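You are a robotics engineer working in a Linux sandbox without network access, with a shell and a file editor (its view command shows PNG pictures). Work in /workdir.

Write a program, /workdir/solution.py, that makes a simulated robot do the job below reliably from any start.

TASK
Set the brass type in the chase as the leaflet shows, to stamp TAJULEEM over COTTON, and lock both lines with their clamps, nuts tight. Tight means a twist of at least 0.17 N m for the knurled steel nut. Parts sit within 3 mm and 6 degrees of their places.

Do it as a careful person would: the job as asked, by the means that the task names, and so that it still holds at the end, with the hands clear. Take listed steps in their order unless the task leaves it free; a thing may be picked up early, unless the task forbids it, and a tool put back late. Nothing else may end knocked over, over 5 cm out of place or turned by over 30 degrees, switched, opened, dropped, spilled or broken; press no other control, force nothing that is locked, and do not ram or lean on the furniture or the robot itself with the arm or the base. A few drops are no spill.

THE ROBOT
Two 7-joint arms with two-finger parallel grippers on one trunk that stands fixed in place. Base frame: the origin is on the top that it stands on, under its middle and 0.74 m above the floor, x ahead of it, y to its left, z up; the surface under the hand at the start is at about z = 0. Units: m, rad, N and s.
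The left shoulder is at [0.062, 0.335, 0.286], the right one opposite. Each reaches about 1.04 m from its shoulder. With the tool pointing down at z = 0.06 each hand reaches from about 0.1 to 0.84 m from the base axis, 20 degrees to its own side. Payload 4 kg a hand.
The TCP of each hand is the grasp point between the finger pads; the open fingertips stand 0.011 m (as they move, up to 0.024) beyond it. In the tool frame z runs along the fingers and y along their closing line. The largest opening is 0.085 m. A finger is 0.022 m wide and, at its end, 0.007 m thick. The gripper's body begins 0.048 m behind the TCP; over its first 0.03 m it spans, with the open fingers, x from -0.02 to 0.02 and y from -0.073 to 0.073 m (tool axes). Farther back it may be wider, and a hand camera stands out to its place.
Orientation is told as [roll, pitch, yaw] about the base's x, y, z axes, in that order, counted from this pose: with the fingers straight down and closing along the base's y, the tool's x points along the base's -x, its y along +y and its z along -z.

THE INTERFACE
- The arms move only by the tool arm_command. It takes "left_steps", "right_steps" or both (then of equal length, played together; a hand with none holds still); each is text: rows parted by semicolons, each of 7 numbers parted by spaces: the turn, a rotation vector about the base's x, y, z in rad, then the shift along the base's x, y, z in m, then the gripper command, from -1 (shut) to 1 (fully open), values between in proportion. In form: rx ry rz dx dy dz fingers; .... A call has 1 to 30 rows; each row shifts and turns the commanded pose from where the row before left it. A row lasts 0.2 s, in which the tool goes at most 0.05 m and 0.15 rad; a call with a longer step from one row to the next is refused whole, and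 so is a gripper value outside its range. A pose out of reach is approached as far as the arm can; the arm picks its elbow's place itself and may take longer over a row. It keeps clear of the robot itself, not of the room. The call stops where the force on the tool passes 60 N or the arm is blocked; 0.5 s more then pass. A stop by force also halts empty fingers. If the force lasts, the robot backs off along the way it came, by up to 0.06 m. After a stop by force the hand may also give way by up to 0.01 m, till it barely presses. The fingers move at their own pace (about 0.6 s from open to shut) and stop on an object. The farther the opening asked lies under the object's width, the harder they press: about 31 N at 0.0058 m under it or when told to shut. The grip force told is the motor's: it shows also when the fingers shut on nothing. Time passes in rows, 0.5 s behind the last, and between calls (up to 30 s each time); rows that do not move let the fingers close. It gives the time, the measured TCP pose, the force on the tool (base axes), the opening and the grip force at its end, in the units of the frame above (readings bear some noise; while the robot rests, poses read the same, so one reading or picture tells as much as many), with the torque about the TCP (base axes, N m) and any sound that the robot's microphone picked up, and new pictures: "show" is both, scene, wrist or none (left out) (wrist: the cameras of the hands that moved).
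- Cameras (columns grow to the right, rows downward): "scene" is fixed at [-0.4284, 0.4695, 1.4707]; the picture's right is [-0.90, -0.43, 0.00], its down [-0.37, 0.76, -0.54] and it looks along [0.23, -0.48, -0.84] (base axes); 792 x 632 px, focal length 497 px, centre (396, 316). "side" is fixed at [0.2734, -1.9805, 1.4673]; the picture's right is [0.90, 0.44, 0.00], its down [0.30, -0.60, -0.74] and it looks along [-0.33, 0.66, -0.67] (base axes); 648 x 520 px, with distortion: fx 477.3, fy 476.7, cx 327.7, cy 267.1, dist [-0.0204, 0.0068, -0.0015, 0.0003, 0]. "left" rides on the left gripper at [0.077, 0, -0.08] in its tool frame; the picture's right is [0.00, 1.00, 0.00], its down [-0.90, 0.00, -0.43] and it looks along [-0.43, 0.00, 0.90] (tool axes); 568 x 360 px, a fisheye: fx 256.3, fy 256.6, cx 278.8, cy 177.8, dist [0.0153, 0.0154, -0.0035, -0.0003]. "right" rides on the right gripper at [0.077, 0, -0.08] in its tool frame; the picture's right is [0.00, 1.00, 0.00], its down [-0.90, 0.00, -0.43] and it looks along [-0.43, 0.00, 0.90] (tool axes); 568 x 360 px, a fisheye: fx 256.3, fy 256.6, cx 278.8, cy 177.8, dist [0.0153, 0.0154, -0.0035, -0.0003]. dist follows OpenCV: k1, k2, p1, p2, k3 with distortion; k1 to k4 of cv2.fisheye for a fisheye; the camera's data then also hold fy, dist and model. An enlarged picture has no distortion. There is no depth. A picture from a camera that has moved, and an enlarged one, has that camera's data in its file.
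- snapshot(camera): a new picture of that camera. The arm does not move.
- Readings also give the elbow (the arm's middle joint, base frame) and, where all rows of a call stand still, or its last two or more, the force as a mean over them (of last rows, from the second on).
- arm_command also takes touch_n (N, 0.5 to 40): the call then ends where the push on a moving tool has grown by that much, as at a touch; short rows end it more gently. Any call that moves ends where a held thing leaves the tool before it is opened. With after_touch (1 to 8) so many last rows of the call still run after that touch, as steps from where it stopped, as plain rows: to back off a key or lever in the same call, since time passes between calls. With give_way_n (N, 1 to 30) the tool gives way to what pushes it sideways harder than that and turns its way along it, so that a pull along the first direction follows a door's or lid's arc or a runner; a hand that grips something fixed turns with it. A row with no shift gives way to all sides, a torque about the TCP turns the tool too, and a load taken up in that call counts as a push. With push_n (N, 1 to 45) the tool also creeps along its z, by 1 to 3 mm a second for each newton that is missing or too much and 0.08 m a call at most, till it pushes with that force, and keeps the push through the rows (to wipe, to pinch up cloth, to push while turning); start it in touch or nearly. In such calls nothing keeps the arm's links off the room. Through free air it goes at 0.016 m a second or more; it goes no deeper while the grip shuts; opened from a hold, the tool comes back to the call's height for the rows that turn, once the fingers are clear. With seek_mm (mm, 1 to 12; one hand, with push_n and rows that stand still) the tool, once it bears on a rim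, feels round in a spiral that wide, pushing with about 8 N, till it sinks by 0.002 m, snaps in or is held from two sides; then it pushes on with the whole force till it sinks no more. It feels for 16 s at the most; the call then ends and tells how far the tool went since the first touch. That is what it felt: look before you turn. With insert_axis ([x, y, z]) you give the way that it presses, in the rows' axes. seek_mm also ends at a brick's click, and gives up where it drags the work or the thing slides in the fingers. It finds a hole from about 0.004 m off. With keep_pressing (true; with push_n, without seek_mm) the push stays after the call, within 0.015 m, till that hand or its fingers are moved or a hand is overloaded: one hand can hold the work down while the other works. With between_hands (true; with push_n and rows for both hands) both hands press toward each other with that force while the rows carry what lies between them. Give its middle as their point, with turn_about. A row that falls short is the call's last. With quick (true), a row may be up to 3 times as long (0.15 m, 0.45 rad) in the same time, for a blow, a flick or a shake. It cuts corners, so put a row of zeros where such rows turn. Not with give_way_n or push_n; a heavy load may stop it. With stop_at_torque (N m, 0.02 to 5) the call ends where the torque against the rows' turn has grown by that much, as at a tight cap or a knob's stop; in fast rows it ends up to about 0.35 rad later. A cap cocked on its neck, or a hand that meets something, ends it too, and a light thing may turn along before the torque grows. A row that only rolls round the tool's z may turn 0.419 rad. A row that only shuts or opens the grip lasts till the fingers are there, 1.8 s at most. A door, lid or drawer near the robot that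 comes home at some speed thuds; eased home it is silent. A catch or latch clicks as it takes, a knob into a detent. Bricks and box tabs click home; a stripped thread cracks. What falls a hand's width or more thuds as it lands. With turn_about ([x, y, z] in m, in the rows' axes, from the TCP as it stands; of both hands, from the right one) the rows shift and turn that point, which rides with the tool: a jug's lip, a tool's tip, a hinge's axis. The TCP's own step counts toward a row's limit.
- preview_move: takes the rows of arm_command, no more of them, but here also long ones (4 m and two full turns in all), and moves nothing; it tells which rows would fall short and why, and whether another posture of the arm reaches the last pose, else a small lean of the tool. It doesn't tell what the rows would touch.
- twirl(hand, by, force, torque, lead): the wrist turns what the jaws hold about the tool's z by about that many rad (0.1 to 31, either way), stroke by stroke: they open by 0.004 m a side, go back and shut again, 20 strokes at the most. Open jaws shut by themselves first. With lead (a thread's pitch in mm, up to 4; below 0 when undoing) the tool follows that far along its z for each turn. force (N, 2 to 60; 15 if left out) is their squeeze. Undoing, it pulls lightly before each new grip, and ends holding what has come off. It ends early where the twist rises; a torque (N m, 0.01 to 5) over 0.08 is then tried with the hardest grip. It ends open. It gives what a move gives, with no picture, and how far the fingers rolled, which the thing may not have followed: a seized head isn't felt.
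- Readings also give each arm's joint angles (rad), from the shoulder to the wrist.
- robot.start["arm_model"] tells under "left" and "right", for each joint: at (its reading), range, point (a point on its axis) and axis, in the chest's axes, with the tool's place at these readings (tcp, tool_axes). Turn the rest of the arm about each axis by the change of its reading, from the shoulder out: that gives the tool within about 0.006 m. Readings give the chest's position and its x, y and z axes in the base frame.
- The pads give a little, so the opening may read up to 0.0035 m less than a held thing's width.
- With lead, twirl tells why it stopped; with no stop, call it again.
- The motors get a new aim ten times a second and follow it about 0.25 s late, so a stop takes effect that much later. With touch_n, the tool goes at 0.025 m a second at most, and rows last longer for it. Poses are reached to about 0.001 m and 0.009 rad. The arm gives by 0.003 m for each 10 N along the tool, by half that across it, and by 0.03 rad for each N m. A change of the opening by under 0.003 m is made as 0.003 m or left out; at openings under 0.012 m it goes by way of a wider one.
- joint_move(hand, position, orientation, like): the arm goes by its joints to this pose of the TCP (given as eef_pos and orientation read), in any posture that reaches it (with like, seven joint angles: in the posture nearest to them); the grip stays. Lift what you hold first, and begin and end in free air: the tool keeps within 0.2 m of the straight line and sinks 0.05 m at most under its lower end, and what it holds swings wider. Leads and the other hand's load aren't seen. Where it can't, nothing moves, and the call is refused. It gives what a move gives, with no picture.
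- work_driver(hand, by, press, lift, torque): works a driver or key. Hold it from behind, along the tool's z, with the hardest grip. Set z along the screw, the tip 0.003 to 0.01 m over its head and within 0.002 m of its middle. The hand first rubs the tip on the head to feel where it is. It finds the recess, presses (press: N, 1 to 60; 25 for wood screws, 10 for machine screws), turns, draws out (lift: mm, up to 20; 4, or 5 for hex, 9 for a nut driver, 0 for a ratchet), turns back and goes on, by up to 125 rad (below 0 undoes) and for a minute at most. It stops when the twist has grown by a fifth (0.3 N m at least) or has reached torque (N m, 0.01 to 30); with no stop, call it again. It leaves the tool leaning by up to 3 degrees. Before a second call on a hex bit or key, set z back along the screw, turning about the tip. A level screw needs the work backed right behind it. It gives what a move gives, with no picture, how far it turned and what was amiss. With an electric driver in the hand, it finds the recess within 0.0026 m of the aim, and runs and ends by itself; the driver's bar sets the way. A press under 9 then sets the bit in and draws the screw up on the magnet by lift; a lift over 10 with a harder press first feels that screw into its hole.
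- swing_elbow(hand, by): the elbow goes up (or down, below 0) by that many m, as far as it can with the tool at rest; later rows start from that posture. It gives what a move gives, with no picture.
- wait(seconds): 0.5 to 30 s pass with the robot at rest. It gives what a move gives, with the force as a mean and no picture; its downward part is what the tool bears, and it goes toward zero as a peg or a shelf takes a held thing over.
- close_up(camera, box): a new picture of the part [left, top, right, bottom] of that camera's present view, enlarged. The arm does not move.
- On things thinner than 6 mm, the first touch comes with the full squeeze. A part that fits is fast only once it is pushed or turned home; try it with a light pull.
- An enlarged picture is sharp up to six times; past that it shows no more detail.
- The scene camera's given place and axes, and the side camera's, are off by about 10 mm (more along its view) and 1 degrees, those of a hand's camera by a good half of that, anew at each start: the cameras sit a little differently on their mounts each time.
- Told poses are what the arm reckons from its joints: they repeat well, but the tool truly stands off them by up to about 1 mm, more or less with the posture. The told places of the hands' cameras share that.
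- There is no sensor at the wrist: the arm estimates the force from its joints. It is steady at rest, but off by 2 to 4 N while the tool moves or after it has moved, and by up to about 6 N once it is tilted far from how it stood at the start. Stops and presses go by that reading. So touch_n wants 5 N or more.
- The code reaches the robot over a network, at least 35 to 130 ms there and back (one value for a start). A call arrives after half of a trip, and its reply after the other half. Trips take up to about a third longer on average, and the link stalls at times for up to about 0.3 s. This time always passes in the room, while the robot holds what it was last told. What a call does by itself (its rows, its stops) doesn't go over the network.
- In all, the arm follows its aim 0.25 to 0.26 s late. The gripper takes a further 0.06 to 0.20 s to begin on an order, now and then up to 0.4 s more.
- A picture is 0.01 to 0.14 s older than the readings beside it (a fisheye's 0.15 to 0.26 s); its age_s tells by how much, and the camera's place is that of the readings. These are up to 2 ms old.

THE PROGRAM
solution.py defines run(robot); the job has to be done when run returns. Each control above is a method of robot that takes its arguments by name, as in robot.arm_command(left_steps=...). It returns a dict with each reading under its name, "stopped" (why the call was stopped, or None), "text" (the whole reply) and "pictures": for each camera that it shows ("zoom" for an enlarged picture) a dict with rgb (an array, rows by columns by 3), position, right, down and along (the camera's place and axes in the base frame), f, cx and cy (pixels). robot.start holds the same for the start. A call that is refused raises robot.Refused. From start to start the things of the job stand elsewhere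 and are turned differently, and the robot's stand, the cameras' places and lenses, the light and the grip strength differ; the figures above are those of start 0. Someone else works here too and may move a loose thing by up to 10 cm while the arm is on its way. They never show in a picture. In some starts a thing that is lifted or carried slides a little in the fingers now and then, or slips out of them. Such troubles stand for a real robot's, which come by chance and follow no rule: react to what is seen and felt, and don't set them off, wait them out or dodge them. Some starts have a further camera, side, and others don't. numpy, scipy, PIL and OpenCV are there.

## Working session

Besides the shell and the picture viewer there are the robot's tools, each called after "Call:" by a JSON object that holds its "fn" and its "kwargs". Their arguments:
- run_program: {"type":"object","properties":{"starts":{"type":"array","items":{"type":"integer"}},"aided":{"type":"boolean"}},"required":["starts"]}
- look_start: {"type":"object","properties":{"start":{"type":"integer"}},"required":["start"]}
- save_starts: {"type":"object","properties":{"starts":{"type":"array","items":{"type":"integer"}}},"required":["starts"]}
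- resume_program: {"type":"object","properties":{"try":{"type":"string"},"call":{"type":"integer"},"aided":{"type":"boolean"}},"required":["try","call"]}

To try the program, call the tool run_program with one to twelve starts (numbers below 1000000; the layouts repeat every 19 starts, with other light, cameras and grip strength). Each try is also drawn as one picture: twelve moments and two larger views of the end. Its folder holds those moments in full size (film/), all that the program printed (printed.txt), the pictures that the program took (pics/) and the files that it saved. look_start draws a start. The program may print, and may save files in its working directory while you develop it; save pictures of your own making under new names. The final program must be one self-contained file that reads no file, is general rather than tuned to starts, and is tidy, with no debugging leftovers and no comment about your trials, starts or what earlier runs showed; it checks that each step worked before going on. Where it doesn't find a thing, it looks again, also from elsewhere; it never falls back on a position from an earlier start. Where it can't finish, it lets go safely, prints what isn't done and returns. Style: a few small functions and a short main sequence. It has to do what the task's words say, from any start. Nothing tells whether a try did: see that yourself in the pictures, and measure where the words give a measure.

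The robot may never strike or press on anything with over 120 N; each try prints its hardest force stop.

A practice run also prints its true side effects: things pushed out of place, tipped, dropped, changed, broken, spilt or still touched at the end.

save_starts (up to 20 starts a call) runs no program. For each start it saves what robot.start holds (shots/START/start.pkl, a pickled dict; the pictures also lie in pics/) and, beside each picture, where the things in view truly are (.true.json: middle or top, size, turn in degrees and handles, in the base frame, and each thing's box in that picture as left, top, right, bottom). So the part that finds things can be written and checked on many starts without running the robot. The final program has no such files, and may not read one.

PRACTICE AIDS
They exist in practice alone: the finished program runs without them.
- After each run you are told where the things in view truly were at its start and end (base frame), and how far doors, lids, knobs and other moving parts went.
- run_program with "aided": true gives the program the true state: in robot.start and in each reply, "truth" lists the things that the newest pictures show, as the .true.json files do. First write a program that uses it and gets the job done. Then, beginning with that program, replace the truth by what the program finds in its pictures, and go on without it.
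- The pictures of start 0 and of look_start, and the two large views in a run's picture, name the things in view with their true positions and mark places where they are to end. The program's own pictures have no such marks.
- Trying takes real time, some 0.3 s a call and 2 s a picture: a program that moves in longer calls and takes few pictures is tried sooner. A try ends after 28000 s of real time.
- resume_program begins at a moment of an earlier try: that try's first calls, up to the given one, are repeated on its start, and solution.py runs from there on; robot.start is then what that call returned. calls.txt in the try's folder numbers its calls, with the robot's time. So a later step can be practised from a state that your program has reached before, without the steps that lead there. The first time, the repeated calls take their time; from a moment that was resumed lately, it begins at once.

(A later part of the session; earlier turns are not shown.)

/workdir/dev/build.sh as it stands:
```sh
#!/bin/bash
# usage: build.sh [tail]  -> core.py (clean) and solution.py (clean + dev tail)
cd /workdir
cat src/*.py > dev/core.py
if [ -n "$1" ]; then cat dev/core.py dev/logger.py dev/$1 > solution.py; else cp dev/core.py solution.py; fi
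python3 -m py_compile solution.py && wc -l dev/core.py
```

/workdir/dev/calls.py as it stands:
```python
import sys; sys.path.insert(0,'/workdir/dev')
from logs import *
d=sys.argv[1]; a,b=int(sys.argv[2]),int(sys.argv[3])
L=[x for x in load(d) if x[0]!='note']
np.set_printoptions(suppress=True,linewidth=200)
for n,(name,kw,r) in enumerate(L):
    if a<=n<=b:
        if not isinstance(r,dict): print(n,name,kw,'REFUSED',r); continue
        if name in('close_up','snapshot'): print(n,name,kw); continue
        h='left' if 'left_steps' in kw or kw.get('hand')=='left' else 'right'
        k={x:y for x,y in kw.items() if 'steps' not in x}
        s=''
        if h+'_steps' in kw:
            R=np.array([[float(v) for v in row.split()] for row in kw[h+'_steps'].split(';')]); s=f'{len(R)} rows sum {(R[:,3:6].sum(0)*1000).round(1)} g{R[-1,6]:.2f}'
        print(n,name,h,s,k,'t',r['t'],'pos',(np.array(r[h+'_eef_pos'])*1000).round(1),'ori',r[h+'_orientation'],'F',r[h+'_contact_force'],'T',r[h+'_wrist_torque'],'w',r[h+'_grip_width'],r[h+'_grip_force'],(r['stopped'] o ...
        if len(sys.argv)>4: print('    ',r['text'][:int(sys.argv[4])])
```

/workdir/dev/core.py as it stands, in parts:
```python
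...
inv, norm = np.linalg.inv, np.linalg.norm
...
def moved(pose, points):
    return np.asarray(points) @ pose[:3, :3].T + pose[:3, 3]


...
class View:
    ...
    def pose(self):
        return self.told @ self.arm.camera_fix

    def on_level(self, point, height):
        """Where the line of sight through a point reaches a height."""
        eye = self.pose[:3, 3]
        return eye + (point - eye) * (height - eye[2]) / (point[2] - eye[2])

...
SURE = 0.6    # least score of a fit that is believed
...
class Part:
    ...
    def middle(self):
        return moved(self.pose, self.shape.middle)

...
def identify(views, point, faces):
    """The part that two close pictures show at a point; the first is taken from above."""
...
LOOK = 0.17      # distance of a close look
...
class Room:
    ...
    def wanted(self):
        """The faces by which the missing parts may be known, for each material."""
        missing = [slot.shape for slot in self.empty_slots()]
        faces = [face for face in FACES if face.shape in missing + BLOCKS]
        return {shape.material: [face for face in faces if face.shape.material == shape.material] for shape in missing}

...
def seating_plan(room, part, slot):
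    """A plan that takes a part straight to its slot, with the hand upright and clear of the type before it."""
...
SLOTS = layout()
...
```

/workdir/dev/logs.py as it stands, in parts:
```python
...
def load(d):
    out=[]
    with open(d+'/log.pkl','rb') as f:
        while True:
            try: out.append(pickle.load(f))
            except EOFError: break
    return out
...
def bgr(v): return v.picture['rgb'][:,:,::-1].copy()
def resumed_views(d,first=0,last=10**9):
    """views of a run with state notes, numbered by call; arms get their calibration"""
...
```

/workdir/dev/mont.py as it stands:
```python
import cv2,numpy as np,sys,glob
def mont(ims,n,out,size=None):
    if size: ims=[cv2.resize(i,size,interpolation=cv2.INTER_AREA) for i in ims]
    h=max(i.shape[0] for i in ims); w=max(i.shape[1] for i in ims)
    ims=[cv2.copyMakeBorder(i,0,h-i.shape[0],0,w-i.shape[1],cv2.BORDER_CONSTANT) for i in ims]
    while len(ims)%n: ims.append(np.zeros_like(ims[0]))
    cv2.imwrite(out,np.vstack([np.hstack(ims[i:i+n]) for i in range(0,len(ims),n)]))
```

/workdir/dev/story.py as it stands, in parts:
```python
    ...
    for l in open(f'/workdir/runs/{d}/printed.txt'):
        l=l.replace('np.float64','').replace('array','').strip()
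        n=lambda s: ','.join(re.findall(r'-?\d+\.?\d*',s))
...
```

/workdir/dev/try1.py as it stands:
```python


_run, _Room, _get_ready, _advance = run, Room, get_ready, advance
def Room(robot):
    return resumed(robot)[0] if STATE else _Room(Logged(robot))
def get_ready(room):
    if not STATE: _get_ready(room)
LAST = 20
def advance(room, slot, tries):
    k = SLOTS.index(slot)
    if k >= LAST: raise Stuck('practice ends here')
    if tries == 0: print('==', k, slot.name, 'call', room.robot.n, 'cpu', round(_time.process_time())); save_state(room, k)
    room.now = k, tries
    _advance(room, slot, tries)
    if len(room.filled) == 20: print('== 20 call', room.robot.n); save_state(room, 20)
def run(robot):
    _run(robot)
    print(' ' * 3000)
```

View /workdir/runs/031_start0/film.png

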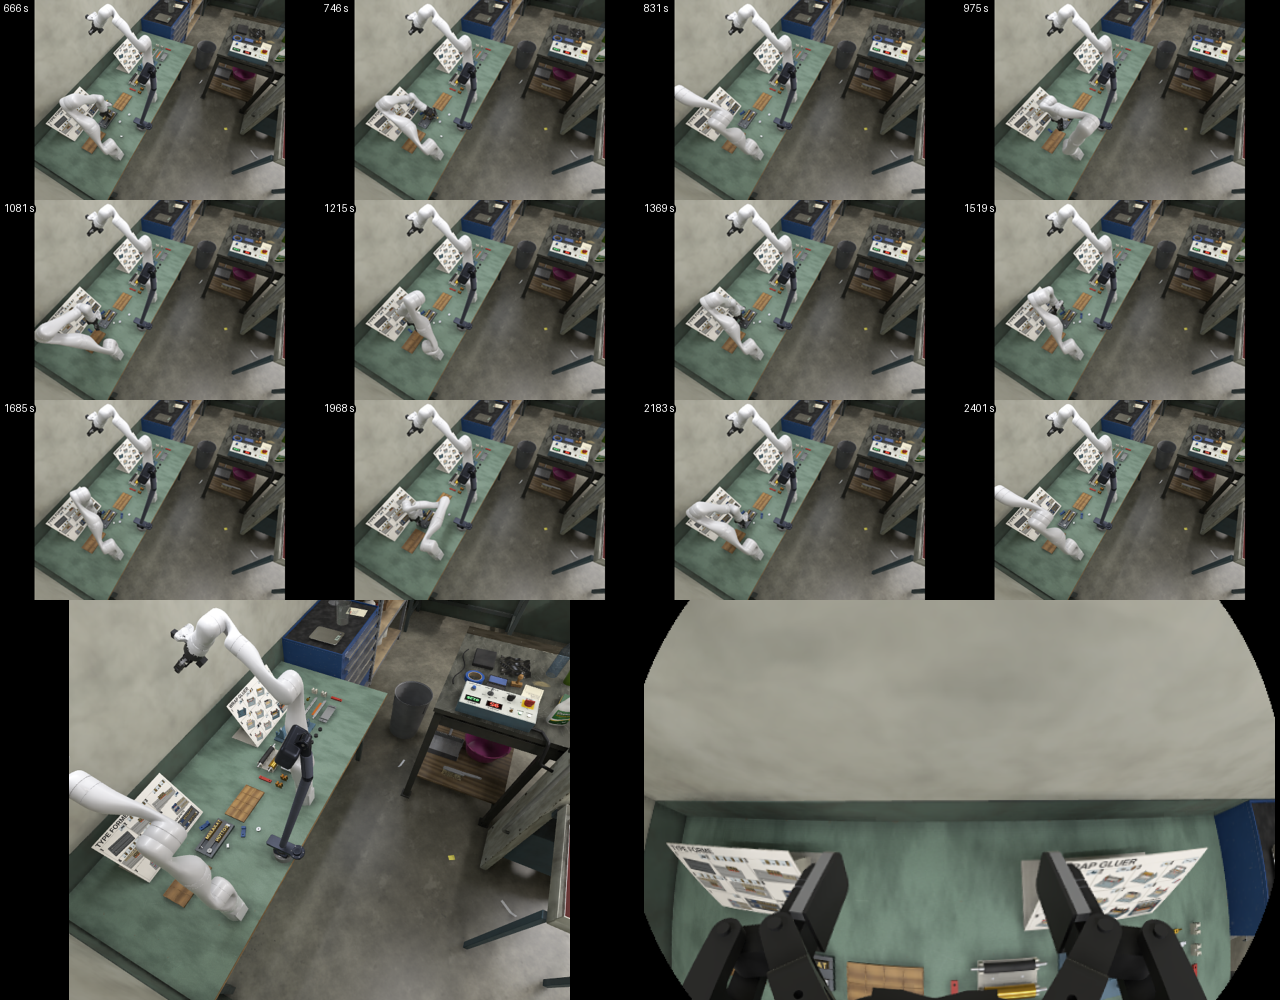

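```bash
cd /workdir && dev/build.sh try1.py
```

```text
1692 dev/core.py
```

Call:
{"fn": "run_program", "kwargs": {"starts": [5,6,7,8,9]}}

```text
start 5: the program ran to its end; ended at 1465 s after 1064 calls; force stops 0; side effects: none; picture: runs/032_start5/film.png
truly, at the start (base frame, m): brass t letter middle [0.44, -0.092, 0.012], turned 98.0 degrees; brass a letter middle [0.438, 0.052, 0.012], turned -56.0 degrees; brass j letter middle [0.22, 0.266, 0.012], turned -105.0 degrees; brass u letter middle [0.264, 0.104, 0.012], turned 9.0 degrees; brass l letter middle [0.439, 0.287, 0.012], turned 40.0 degrees; brass e letter middle [0.238, -0.292, 0.012], turned 165.0 degrees; brass e letter middle [0.244, -0.109, 0.012], turned 24.0 degrees; brass m letter middle [0.306, 0.289, 0.02], turned 176.0 degrees; blue wedge clamp middle [0.446, 0.206, 0.01], turned 72.0 degrees; blank spacer middle [0.265, 0.022, 0.01], turned -72.0 degrees; brass c letter middle [0.254, 0.144, 0.012], turned -128.0 degrees; brass o letter middle [0.184, -0.092, 0.012], turned 23.0 degrees; brass t letter middle [0.152, 0.268, 0.012], turned 63.0 degrees; brass t letter middle [0.13, 0.018, 0.012], turned 68.0 degrees; brass o letter middle [0.226, 0.191, 0.012], turned 29.0 degrees; brass n letter middle [0.197, 0.125, 0.012], turned -92.0 degrees
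truly, at the end (base frame, m): brass t letter middle [0.329, 0.059, 0.02], turned -90.0 degrees; brass l letter middle [0.381, 0.058, 0.02], turned -90.0 degrees; brass e letter middle [0.381, 0.071, 0.02], turned -90.0 degrees; brass e letter middle [0.381, 0.084, 0.02], turned -90.0 degrees; brass m letter middle [0.382, 0.1, 0.02], turned -90.0 degrees; blue wedge clamp middle [0.381, 0.138, 0.018], turned -91.0 degrees; brass c letter middle [0.329, 0.013, 0.02], turned -90.0 degrees; brass o letter middle [0.329, 0.074, 0.02], turned 90.0 degrees; brass t letter middle [0.329, 0.045, 0.02], turned -90.0 degrees; brass o letter middle [0.329, 0.029, 0.02], turned 90.0 degrees; brass n letter middle [0.329, 0.091, 0.02], turned -90.0 degrees; blank spacer middle [0.329, 0.105, 0.018], turned 90.0 degrees; blue wedge clamp middle [0.329, 0.139, 0.018], turned -90.0 degrees; knurled steel nut middle [0.329, 0.155, 0.024], turned 100.0 degrees; knurled steel nut middle [0.381, 0.155, 0.024], turned 135.0 degrees

start 6: the program ran to its end; ended at 1677 s after 1182 calls; force stops 0; side effects: none; picture: runs/032_start6/film.png
truly, at the start (base frame, m): brass t letter middle [0.132, -0.118, 0.012], turned -3.0 degrees; brass a letter middle [0.16, 0.074, 0.012], turned -30.0 degrees; brass j letter middle [0.268, 0.172, 0.012], turned -131.0 degrees; brass u letter middle [0.237, 0.11, 0.012], turned -28.0 degrees; brass l letter middle [0.216, 0.229, 0.012], turned 139.0 degrees; brass e letter middle [0.459, 0.031, 0.012], turned -132.0 degrees; brass e letter middle [0.174, -0.072, 0.012], turned -77.0 degrees; brass m letter middle [0.215, 0.381, 0.012], turned -5.0 degrees; blue wedge clamp middle [0.159, 0.313, 0.01], turned -116.0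 degrees; blank spacer middle [0.442, 0.432, 0.01], turned -54.0 degrees; brass c letter middle [0.465, 0.36, 0.012], turned -48.0 degrees; brass o letter middle [0.341, -0.086, 0.022], turned 118.0 degrees; brass t letter middle [0.283, 0.499, 0.012], turned 108.0 degrees; brass t letter middle [0.224, -0.208, 0.012], turned 69.0 degrees; brass o letter middle [0.247, 0.408, 0.009], turned 171.0 degrees; brass n letter middle [0.459, -0.331, 0.012], turned 36.0 degrees
truly, at the end (base frame, m): brass t letter middle [0.33, 0.059, 0.02], turned -90.0 degrees; brass a letter middle [0.381, 0.017, 0.02], turned -90.0 degrees; brass j letter middle [0.381, 0.031, 0.02], turned -90.0 degrees; brass u letter middle [0.382, 0.044, 0.02], turned -90.0 degrees; brass l letter middle [0.381, 0.058, 0.02], turned -90.0 degrees; brass e letter middle [0.382, 0.071, 0.02], turned -90.0 degrees; brass e letter middle [0.382, 0.084, 0.02], turned -90.0 degrees; brass m letter middle [0.382, 0.1, 0.02], turned -90.0 degrees; blue wedge clamp middle [0.33, 0.139, 0.018], turned -90.0 degrees; blank spacer middle [0.33, 0.105, 0.018], turned -90.0 degrees; brass c letter middle [0.33, 0.013, 0.02], turned -90.0 degrees; brass o letter middle [0.33, 0.029, 0.02], turned 90.0 degrees; brass t letter middle [0.382, 0.001, 0.02], turned -90.0 degrees; brass t letter middle [0.329, 0.045, 0.02], turned -90.0 degrees; brass o letter middle [0.329, 0.075, 0.02], turned 90.0 degrees; brass n letter middle [0.33, 0.091, 0.02], turned 90.0 degrees

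start 7: the program ran to its end; ended at 4265 s after 2365 calls; force stops 0; side effects: none; picture: runs/032_start7/film.png
truly, at the start (base frame, m): brass t letter middle [0.364, 0.164, 0.02], turned 140.0 degrees; brass a letter middle [0.437, 0.452, 0.012], turned -17.0 degrees; brass j letter middle [0.245, 0.514, 0.012], turned -2.0 degrees; brass u letter middle [0.539, 0.05, 0.012], turned -69.0 degrees; brass l letter middle [0.152, 0.691, 0.012], turned -10.0 degrees; brass e letter middle [0.401, 0.011, 0.007], turned 129.0 degrees; brass e letter middle [0.456, 0.256, 0.012], turned 118.0 degrees; brass m letter middle [0.142, 0.38, 0.012], turned 143.0 degrees; blue wedge clamp middle [0.19, 0.528, 0.01], turned 83.0 degrees; blank spacer middle [0.254, 0.347, 0.01], turned -28.0 degrees; brass c letter middle [0.422, 0.608, 0.007], turned 132.0 degrees; brass o letter middle [0.322, -0.038, 0.012], turned -129.0 degrees; brass t letter middle [0.179, 0.601, 0.012], turned 119.0 degrees; brass t letter middle [0.234, 0.199, 0.012], turned 5.0 degrees; brass o letter middle [0.437, 0.499, 0.012], turned -98.0 degrees; brass n letter middle [0.237, 0.035, 0.012], turned -7.0 degrees
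truly, at the end (base frame, m): brass t letter middle [0.33, 0.359, 0.02], turned -91.0 degrees; brass a letter middle [0.382, 0.316, 0.02], turned -91.0 degrees; brass j letter middle [0.382, 0.33, 0.02], turned -91.0 degrees; brass u letter middle [0.382, 0.343, 0.02], turned -91.0 degrees; brass l letter middle [0.382, 0.357, 0.02], turned -91.0 degrees; brass e letter middle [0.382, 0.383, 0.02], turned -91.0 degrees; brass e letter middle [0.382, 0.37, 0.02], turned -91.0 degrees; brass m letter middle [0.383, 0.4, 0.02], turned -91.0 degrees; blue wedge clamp middle [0.331, 0.439, 0.018], turned -91.0 degrees; blank spacer middle [0.33, 0.404, 0.018], turned -91.0 degrees; brass c letter middle [0.33, 0.313, 0.02], turned -91.0 degrees; brass o letter middle [0.33, 0.329, 0.02], turned -91.0 degrees; brass t letter middle [0.382, 0.301, 0.02], turned -91.0 degrees; brass t letter middle [0.33, 0.345, 0.02], turned -91.0 degrees; brass o letter middle [0.33, 0.374, 0.02], turned -91.0 degrees; brass n letter middle [0.33, 0.391, 0.02], turned 89.0 degrees

start 8: the program ran to its end; ended at 1994 s after 1256 calls; force stops 0; side effects: none; picture: runs/032_start8/film.png
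truly, at the start (base frame, m): brass t letter middle [0.24, -0.25, 0.012], turned 15.0 degrees; brass a letter middle [0.273, -0.096, 0.012], turned 54.0 degrees; brass j letter middle [0.438, -0.034, 0.012], turned 96.0 degrees; brass u letter middle [0.437, -0.35, 0.012], turned 166.0 degrees; brass l letter middle [0.431, 0.107, 0.012], turned -130.0 degrees; brass e letter middle [0.455, -0.483, 0.012], turned 118.0 degrees; brass e letter middle [0.229, -0.48, 0.012], turned -23.0 degrees; brass m letter middle [0.15, 0.087, 0.012], turned 150.0 degrees; blue wedge clamp middle [0.111, 0.004, 0.01], turned -114.0 degrees; blank spacer middle [0.436, -0.2, 0.01], turned -169.0 degrees; brass c letter middle [0.539, 0.243, 0.012], turned -96.0 degrees; brass o letter middle [0.435, -0.265, 0.012], turned -123.0 degrees; brass t letter middle [0.322, 0.31, 0.012], turned 119.0 degrees; brass t letter middle [0.122, -0.208, 0.012], turned -149.0 degrees; brass o letter middle [0.441, -0.129, 0.012], turned 125.0 degrees; brass n letter middle [0.163, -0.368, 0.012], turned -99.0 degrees
truly, at the end (base frame, m): brass t letter middle [0.329, -0.142, 0.02], turned -90.0 degrees; brass a letter middle [0.381, -0.184, 0.02], turned -90.0 degrees; brass j letter middle [0.381, -0.17, 0.02], turned -90.0 degrees; brass u letter middle [0.381, -0.157, 0.02], turned -90.0 degrees; brass l letter middle [0.382, -0.143, 0.02], turned -90.0 degrees; brass e letter middle [0.381, -0.13, 0.02], turned -91.0 degrees; brass e letter middle [0.381, -0.117, 0.02], turned -91.0 degrees; brass m letter middle [0.381, -0.1, 0.02], turned -91.0 degrees; blue wedge clamp middle [0.33, -0.062, 0.018], turned -91.0 degrees; blank spacer middle [0.33, -0.096, 0.018], turned -90.0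 degrees; brass c letter middle [0.329, -0.187, 0.02], turned -90.0 degrees; brass o letter middle [0.329, -0.171, 0.02], turned 90.0 degrees; brass t letter middle [0.329, -0.156, 0.02], turned -90.0 degrees; brass o letter middle [0.33, -0.126, 0.02], turned 90.0 degrees; brass n letter middle [0.329, -0.11, 0.02], turned -90.0 degrees; blank spacer middle [0.329, -0.2, 0.018], turned 90.0 degrees

start 9: the program ran to its end; ended at 1631 s after 1128 calls; force stops 0; side effects: none; picture: runs/032_start9/film.png
truly, at the start (base frame, m): brass t letter middle [0.215, 0.106, 0.012], turned -7.0 degrees; brass a letter middle [0.534, -0.241, 0.012], turned -10.0 degrees; brass j letter middle [0.228, 0.373, 0.012], turned -71.0 degrees; brass u letter middle [0.233, -0.043, 0.012], turned 126.0 degrees; brass l letter middle [0.233, 0.143, 0.012], turned 92.0 degrees; brass e letter middle [0.237, 0.053, 0.012], turned -1.0 degrees; brass e letter middle [0.447, -0.059, 0.012], turned 32.0 degrees; brass m letter middle [0.453, 0.139, 0.012], turned 99.0 degrees; blue wedge clamp middle [0.129, 0.157, 0.01], turned 31.0 degrees; blank spacer middle [0.189, 0.307, 0.01], turned 106.0 degrees; brass c letter middle [0.196, 0.227, 0.012], turned 80.0 degrees; brass o letter middle [0.424, -0.29, 0.009], turned 133.0 degrees; brass t letter middle [0.25, 0.474, 0.012], turned -66.0 degrees; brass t letter middle [0.237, 0.019, 0.012], turned 97.0 degrees; brass o letter middle [0.449, 0.234, 0.012], turned 75.0 degrees; brass n letter middle [0.133, 0.042, 0.012], turned 47.0 degrees
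truly, at the end (base frame, m): brass t letter middle [0.329, 0.058, 0.02], turned -90.0 degrees; brass a letter middle [0.381, 0.015, 0.02], turned -90.0 degrees; brass j letter middle [0.381, 0.029, 0.02], turned -90.0 degrees; brass u letter middle [0.381, 0.043, 0.02], turned -90.0 degrees; brass l letter middle [0.381, 0.057, 0.02], turned -90.0 degrees; brass e letter middle [0.381, 0.07, 0.02], turned -90.0 degrees; brass e letter middle [0.381, 0.083, 0.02], turned -90.0 degrees; brass m letter middle [0.382, 0.099, 0.02], turned -90.0 degrees; blue wedge clamp middle [0.381, 0.137, 0.018], turned -91.0 degrees; blank spacer middle [0.329, -0.001, 0.018], turned -90.0 degrees; brass c letter middle [0.329, 0.012, 0.02], turned -90.0 degrees; brass o letter middle [0.329, 0.073, 0.02], turned 90.0 degrees; brass t letter middle [0.381, 0.0, 0.02], turned -90.0 degrees; brass t letter middle [0.329, 0.044, 0.02], turned -90.0 degrees; brass o letter middle [0.329, 0.028, 0.02], turned 90.0 degrees; brass n letter middle [0.329, 0.09, 0.02], turned 90.0 degrees
```

```bash
cd /workdir; python3 dev/story.py 032_start5 032_start6 032_start7 032_start8 032_start9 | tr '\n' ' ' | sed 's/## /\n\n## /g'
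```

```text
## 032_start5 lcal0.486 rcal0.641  0T@30: T shift R1.2 T R0.8  1A@106: A R0.8  2J@134: J R0.8  3U@160: U R0.8  4L@189: L L1.6  5E@221: E shift L1.3 E L1.0  6E@269: E L0.9  7M@297: M R1.3  8spacer@327: spacer R1.1  9C@355: C R0.6  10O@383: O R0.5  11T@411: T shift R1.1 T R0.7  12T@461: T R1.2  13O@490: O R1.2  14N@519: N R0.6  15spacer@547: spacer R1.7  16clamp@576: clamp R2.2  17clamp@608: clamp R1.6  18nut@640: nut R0.4  19nut@834: nut shift R1.6 nut R0.3  20call@: Both lines are locked. 

## 032_start6 lcal0.569 rcal0.518  0T@28: T L1.3  1A@79: A L1.2  2J@108: J R1.6  3U@140: U R0.6  4L@168: L R0.9  5E@196: E shift R1.0 E R0.7  6E@245: E R1.1  7M@272: M shift R1.3 M R0.6  8spacer@319: spacer L1.3  9C@347: C L0.8  10O@375: O L0.8 !O did not go in; loc0.29 O L0.8  11T@447: T L0.9  12T@476: T L0.8  13O@504: block>0 block>0 block>O shift L2.6 O shift L2.9 O L0.8  14N@606: N shift R1.7 N R0.8  15spacer@658: spacer L1.2  16clamp@690: clamp R2.0  17clamp@725: clamp shift R1.6 clamp R1.4  18nut@777: nut R0.5  19nut@971: nut R0.4  20call@: Both lines are locked. 

## 032_start7 lcal0.471 rcal0.558  0T@29: T shift R2.4 !T is no longer where it was; loc0.36 [0.27 @2,-47,23] T L1.4  1A@113: A L1.1  2J@141: J shift L2.2 J L1.1  3U@190: U L0.8  4L@218: L L1.0  5E@246: E shift L1.9 E L1.2  6E@295: block>E shift L2.5 !fingers are empty; loc0.38 [0.25 @-42,-48,45] block>0 block>0 block>O block>0 block>E shift L2.6 E shift L4.7 E L1.4  7M@450: M shift R5.1 M shift L2.8 M shift L1.9 M L1.1  8spacer@548: spacer shift L3.1 spacer L2.0  9C@596: block>0 block>0 block>C shift L1.9 C shift L2.4 C shift L2.0 C shift L4.8 C shift L2.2 C L1.6  10O@766: O L1.5  11T@794: T shift R2.5 T shift L1.9 T L1.5  12T@870: T L1.2  13O@898: O L1.1  14N@926: N L1.1  15spacer@952: spacer shift L3.0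 spacer L1.9  16clamp@1006: clamp L1.7  17clamp@1038: clamp shift L3.1 clamp L1.8  18nut@1093: nut shift L3.2 nut L0.6  19nut@1304: nut shift L3.1 !fingers are empty; loc0.41 [0.35 @60,-56,3] shift-NONE !there is no way to take hold of nut; loc0.41 [0.36 @54,-56,3] shift-NONE !there is no way to take hold of nut; loc0.39 [0.32 @-39,-57,15] shift L3.3 !nut is no longer where it was; loc0.38 [0.3 @-16,-57,14] shift L3.3 !nut is no longer where it was; loc0.4 [0.32 @-12,-56,4] shift L2.8 !nut is no longer where it was; loc0.39 [0.28 @-52,-56,13] nut shift L3.6 !fingers are empty; loc0.4 [0.36 @48,-57,6] shift L3.2 !nut is no longer where it was; loc0.39 [0.36 @50,-57,13] shift L2.5 !nut is no longer where it was; loc0.4 [0.31 @-34,-57,12] shift L3.4 !nut is no longer where it was; loc0.39 [0.36 @44,-57,3] shift-NONE !there is no way to take hold of nut; loc0.4 [0.4 @50,-56,3] shift-NONE !there is no way to take hold of nut; loc0.41 [0.36 @77,-56,4] shift-NONE !there is no way to take hold of nut; loc0.39 [0.33 @54,-56,3] shift-NONE !there is no way to take hold of nut; loc0.4 [0.31 @-49,-57,9] shift-NONE !there is no way to take hold of nut; nut shift L3.7 !fingers are empty; loc0.4 [0.32 @-40,-57,6] shift-NONE !there is no way to take hold of nut; loc0.39 [0.31 @-52,-57,11] shift-NONE !there is no way to take hold of nut; loc0.41 [0.36 @72,-56,4] shift-NONE !there is no way to take hold of nut; loc0.41 [0.39 @49,-56,3] shift-NONE !there is no way to take hold of nut; loc0.4 [0.38 @46,-57,5] shift-NONE !there is no way to take hold of nut; loc0.41 [0.39 @45,-57,4] shift-NONE !there is no way to take hold of nut; loc0.41 [0.32 @-37,-56,4] shift-NONE !there is no way to take hold of nut; loc0.4 [0.3 @20,-57,11] shift-NONE !there is no way to take hold of nut; nut shift L3.7 nut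 shift L2.1 nut shift L2.7 nut L1.0  20call@: Both lines are locked. 

## 032_start8 lcal0.574 rcal0.52  0T@26: T L1.0  1A@82: A L0.7  2J@110: J L1.5  3U@139: U shift R2.6 U R0.8 !fingers are empty; loc0.29 U R0.8  4L@221: L R1.0 !fingers are empty; loc0.71 [0.75 @-1,1,24] shift L3.4 loc0.3 L L1.0  5E@318: E R0.9  6E@348: E shift R1.7 E R1.0  7M@398: M R0.6  8spacer@429: spacer R1.7  9C@457: C L1.4  10O@488: O R1.9  11T@520: T R1.2  12T@547: T L0.7  13O@578: O L0.9  14N@606: N shift R2.9 !N is no longer where it was; loc0.3 N shift R2.9 N R1.2  15spacer@711: spacer L2.0  16clamp@741: clamp L1.7  17clamp@773: clamp shift L1.9 clamp L1.7  18nut@829: nut L0.6  19nut@1017: nut shift R2.2 nut R0.6  20call@: Both lines are locked. 

## 032_start9 lcal0.596 rcal0.575  0T@28: T shift L1.6 T L0.9  1A@100: A R0.9  2J@130: J shift R1.5 J R1.1  3U@184: U R0.9  4L@211: L R1.0  5E@240: E R0.9  6E@267: E shift R2.5 E R0.8  7M@317: M shift R1.1 M R0.6  8spacer@368: spacer R1.7  9C@397: C R1.0  10O@427: O R1.2  11T@457: T R1.0  12T@485: T R0.7  13O@513: block>O shift R3.4 !O is no longer where it was; loc0.34 block>O shift R3.5 O R0.7  14N@619: N R0.8  15spacer@647: spacer R1.5  16clamp@673: clamp R1.5  17clamp@705: clamp R2.0  18nut@738: nut L1.2  19nut@929: nut L0.6  20call@: Both lines are locked. 
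```

```bash
cd /workdir && p(){ grep -B$3 -m$4 "$2" runs/032_start$1/printed.txt | sed 's/np.float64//' | cut -c1-130; echo; }; p 6 "did not go in" 4 1; p 7 "T is no longer" 3 1; p 8 "N is no longer" 3 1; grep -A4 "N is no longer" runs/032_start8/printed.txt | tail -3 | cut -c1-130; p 9 "O is no longer" 3 1; grep -A4 "O is no longer" runs/032_start9/printed.txt | tail -3| cut -c1-130; sed -n '/== 19/,$p' runs/032_start7/printed.txt | grep "examined\|gripped\|shift False \[" | cut -c1-100 | grep -A2 examined | grep -v "^--"
```

```text
take left 0.81 seen 0.68 [-0.4 -0.6 -1. ]
gripped 21.5 20.8 [ 0.0009 -0.0004  0.    ]
aim 0.59 [-1.3 -0.5 -0.2] [-0.1  3.  -0.1] chase 0.64 [ 0.  -0.1 -0.2] [ 0.01  0.02 -0.05]
  floor [-4.5  1.4 11.4] [0.2 1.5 2.3]
Trying again: the O did not go in

examined T [0.233 0.201 0.015] 0.94 -> ('T', (0.91))
shift False [0.448 0.204 0.001]
take right 2.42 seen 0.05 [ 0.2  0.2 -0.1]
Trying again: the T is no longer where it was

examined N [ 0.162 -0.369  0.015] 0.92 -> ('N', (0.85))
shift False [ 0.262 -0.126  0.001]
take right 2.91 seen 0.38 [ 0.1  1.2 -0.2]
Trying again: the N is no longer where it was

sits T 0.89 [-0.1 -0.4  0.3] [ 0.3  0.  -0.4]
sits A 0.89 [-0.1 -0.4  0.1] [ 1.1 -0.2 -0.1]
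sits J 0.82 [-0.  -0.2  0. ] [ 1.4 -0.4 -0.4]
examined block [ 0.425 -0.293  0.014] 0.77 -> ('O', (0.75))
shift False [0.243 0.166 0.004]
take right 3.43 seen 0.08 [ 0.7 -0.7  1. ]
Trying again: the O is no longer where it was

sits T 0.78 [0.2 0.  0.6] [-0.9 -0.8  0.3]
sits A 0.83 [-0.2  0.6  0.5] [ 0.2 -0.6  0.2]
sits J 0.68 [-0.  -0.4 -0. ] [ 0.6 -1.5 -0.1]
examined nut [0.175 0.204 0.009] 0.93 -> ('nut', np.float64(0.8))
shift False [0.448 0.604 0.001]
shift False [0.447 0.486 0.006]
examined nut [0.179 0.204 0.009] 0.88 -> ('nut', np.float64(0.79))
shift False [0.448 0.604 0.001]
shift False [0.447 0.609 0.013]
examined nut [0.178 0.208 0.009] 0.9 -> ('nut', np.float64(0.82))
shift False [0.448 0.604 0.001]
examined nut [0.177 0.213 0.009] 0.9 -> ('nut', np.float64(0.82))
shift False [0.448 0.604 0.001]
gripped 23.7 23.4 [-0.0009  0.0002  0.0002]
examined nut [0.448 0.604 0.006] 1.0 -> ('nut', np.float64(0.83))
shift False [0.448 0.404 0.001]
gripped 23.7 23.4 [ 0.0004 -0.0001  0.0004]
examined nut [0.448 0.404 0.006] 1.0 -> ('nut', np.float64(0.8))
shift False [0.448 0.124 0.001]
gripped 22.8 23.4 [-0.     -0.0002  0.0001]
examined nut [0.448 0.124 0.006] 1.0 -> ('nut', np.float64(0.83))
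gripped 22.8 23.4 [-0.0002 -0.0001  0.0002]
```

```bash
cd /workdir && cat > dev/t31.py <<'E'
# re-plans a seating offline: run, slot, which examination (by place)
import sys,time; sys.path.insert(0,'/workdir/dev')
from logs import *
def examinations(d,k):
    st={r[2]:r[1] for n,_,r in load(d) if n=='note' and r[0]=='state'}
    room,V=resumed_views(d,st[k],st.get(k+1,10**9)); room.filled=SLOTS[:k]; ns=list(V); out=[]
    for i,n in enumerate(ns[1:-1],1):
        if V[n].picture.get('model')=='fisheye' and ns[i-1]==n-1:
            top=V[n-1]; size=top.image.shape[1::-1]
            p=top.on_level(moved(top.pose,[(size[0]/2-top.picture['cx'])/top.picture['f'],(size[1]/2-top.picture['cy'])/top.picture['f'],1]),0.012)
            if abs(norm(p-top.pose[:3,3])-LOOK)<0.02 and top.picture['f']>400: out.append((n,p,top,V[ns[i+1]],V[n]))
    return room,V,out
if __name__=='__main__':
    room,V,ex=examinations('runs/'+sys.argv[1],int(sys.argv[2])); slot=SLOTS[int(sys.argv[2])]
    for a in room.arms: a.parked=True
    ims=[]
    for n,p,top,second,wide in ex:
        part=identify([top,second],p,room.wanted()[slot.shape.material])
        if not part or part.score<SURE: continue
        part.views.append(wide); plan=seating_plan(room,part,slot) if part.name==slot.name else None
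        print(n,part.name,part.middle.round(3),round(part.score,2),plan and (plan.arm.name,round(plan.cost,2)))
        ims.append(cv2.resize(bgr(wide),(400,254)))
    mont(ims,3,'/workdir/m1.png')
E
python3 dev/t31.py 032_start7 19; python3 dev/calls.py runs/032_start7 1312 1320 | cut -c1-190
```

```text
1309 nut [0.173 0.201 0.006] 0.8 None
1510 nut [0.18  0.204 0.006] 0.79 None
1791 nut [0.179 0.208 0.006] 0.82 None
2101 nut [0.177 0.213 0.006] 0.83 None
2125 nut [0.447 0.605 0.006] 0.82 ('left', np.float64(1.41))
2147 nut [0.448 0.405 0.006] 0.81 None
2168 nut [0.449 0.125 0.006] 0.83 ('left', np.float64(1.65))
1312 arm_command right 20 rows sum [ 457.3 -465.8  578.4] g1.00 {} t 2029.4 pos [ 583.5 -333.2  659.8] ori [-0.002, 0.799, 3.138] F [0.8, 0.2, 3.0] T [-0.05, 0.46, -0.04] w 0.0853 0.1 
1313 joint_move right  {'hand': 'right', 'position': [0.5842, -0.3332, 0.66], 'orientation': [0.0, 0.7999999999999998, 3.141592653589793], 'like': [0, 0.1, 0, 1, 0, 1.3, 0]} t 2031.2 pos [ 5
1314 arm_command left 14 rows sum [-361.    94.8 -358.7] g1.00 {} t 2034.6 pos [219.2 430.3 301.6] ori [-0.002, -0.002, 2.093] F [1.8, -1.3, 0.5] T [0.11, 0.35, 0.05] w 0.0848 0.0 
1315 close_up {'camera': 'left', 'box': [153, 0, 394, 188]}
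1316 snapshot {'camera': 'left'}
1317 arm_command left 12 rows sum [ -46.1 -250.9 -238.6] g-0.26 {} t 2050.2 pos [172.7 179.6  62.8] ori [0.003, -0.349, 1.569] F [0.9, -0.7, -0.2] T [0.2, 0.13, 0.26] w 0.0312 0.1 
1318 close_up {'camera': 'left', 'box': [226, 147, 319, 239]}
1319 arm_command left 1 rows sum [ -0.6   4.4 -12.3] g-0.26 {} t 2051.2 pos [172.3 183.8  50.4] ori [0.003, -0.349, 1.57] F [2.0, -2.2, 1.7] T [0.19, 0.39, 0.24] w 0.0312 0.0 
1320 arm_command left 3 rows sum [  0.    7.5 -20.7] g-0.26 {'touch_n': 9} t 2053.1 pos [172.6 191.2  30.1] ori [0.003, -0.349, 1.57] F [1.3, -2.5, 1.3] T [0.27, 0.4, 0.3] w 0.0312 0.0 
```

View /workdir/m1.png

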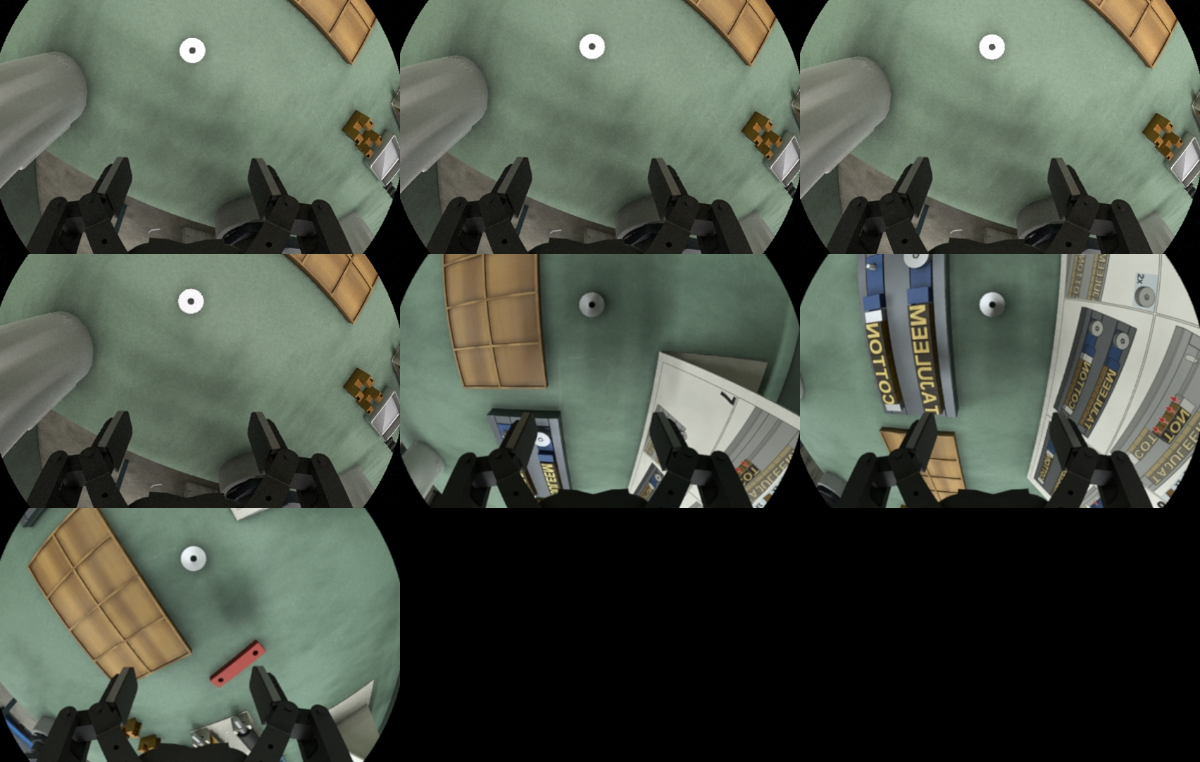

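```bash
cd /workdir; ls; ls src dev runs | head -150; wc -l src/*.py
```

```text
__pycache__
dev
m1.png
m2.png
pics
runs
shots
solution.py
src
start0
dev:
brief.sh
build.sh
calls.py
collect.py
core.py
data.py
drops.py
e1.py
e2.py
e3.py
e4.py
e5.py
ed.py
exp1.py
exp2.py
exp3.py
exp4.py
exp5.py
fallen.py
glyphs.pkl
glyphs2.pkl
joints.py
logger.py
logs.py
lt.py
meas.py
mont.py
refine.py
state.py
story.py
t1.py
t10.py
t11.py
t12.py
t13.py
t14.py
t15.py
t16.py
t17.py
t18.py
t19.py
t2.py
t20.py
t21.py
t22.py
t23.py
t24.py
t25.py
t26.py
t27.py
t28.py
t29.py
t3.py
t30.py
t31.py
t4.py
t5.py
t6.py
t7.py
t8.py
t9.py
try1.py

runs:
002_start2
003_start2
004_start2
005_start1
005_start3
005_start7
006_start1
006_start3
007_start0
007_start4
007_start6
007_start7
007_start9
008_start2
009_start2
010_start2
011_start2
012_start2
013_start2
014_start2
015_start2
016_start2
017_start2
018_start2
019_start2
020_start2
021_start2
022_start2
023_start2
024_start2
025_start2
026_start0
026_start1
026_start3
026_start4
027_start0
028_start0
029_start0
030_start0
031_start0
032_start5
032_start6
032_start7
032_start8
032_start9

src:
a_base.py
b_shapes.py
c_arm.py
d_view.py
e_fit.py
e_parts.py
e_qfallen.py
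f_room.py
g_search.py
h_handle.py
z_main.py
   74 src/a_base.py
  160 src/b_shapes.py
  168 src/c_arm.py
   80 src/d_view.py
   63 src/e_fit.py
  159 src/e_parts.py
  106 src/e_qfallen.py
  158 src/f_room.py
  205 src/g_search.py
  384 src/h_handle.py
  135 src/z_main.py
 1692 total
```

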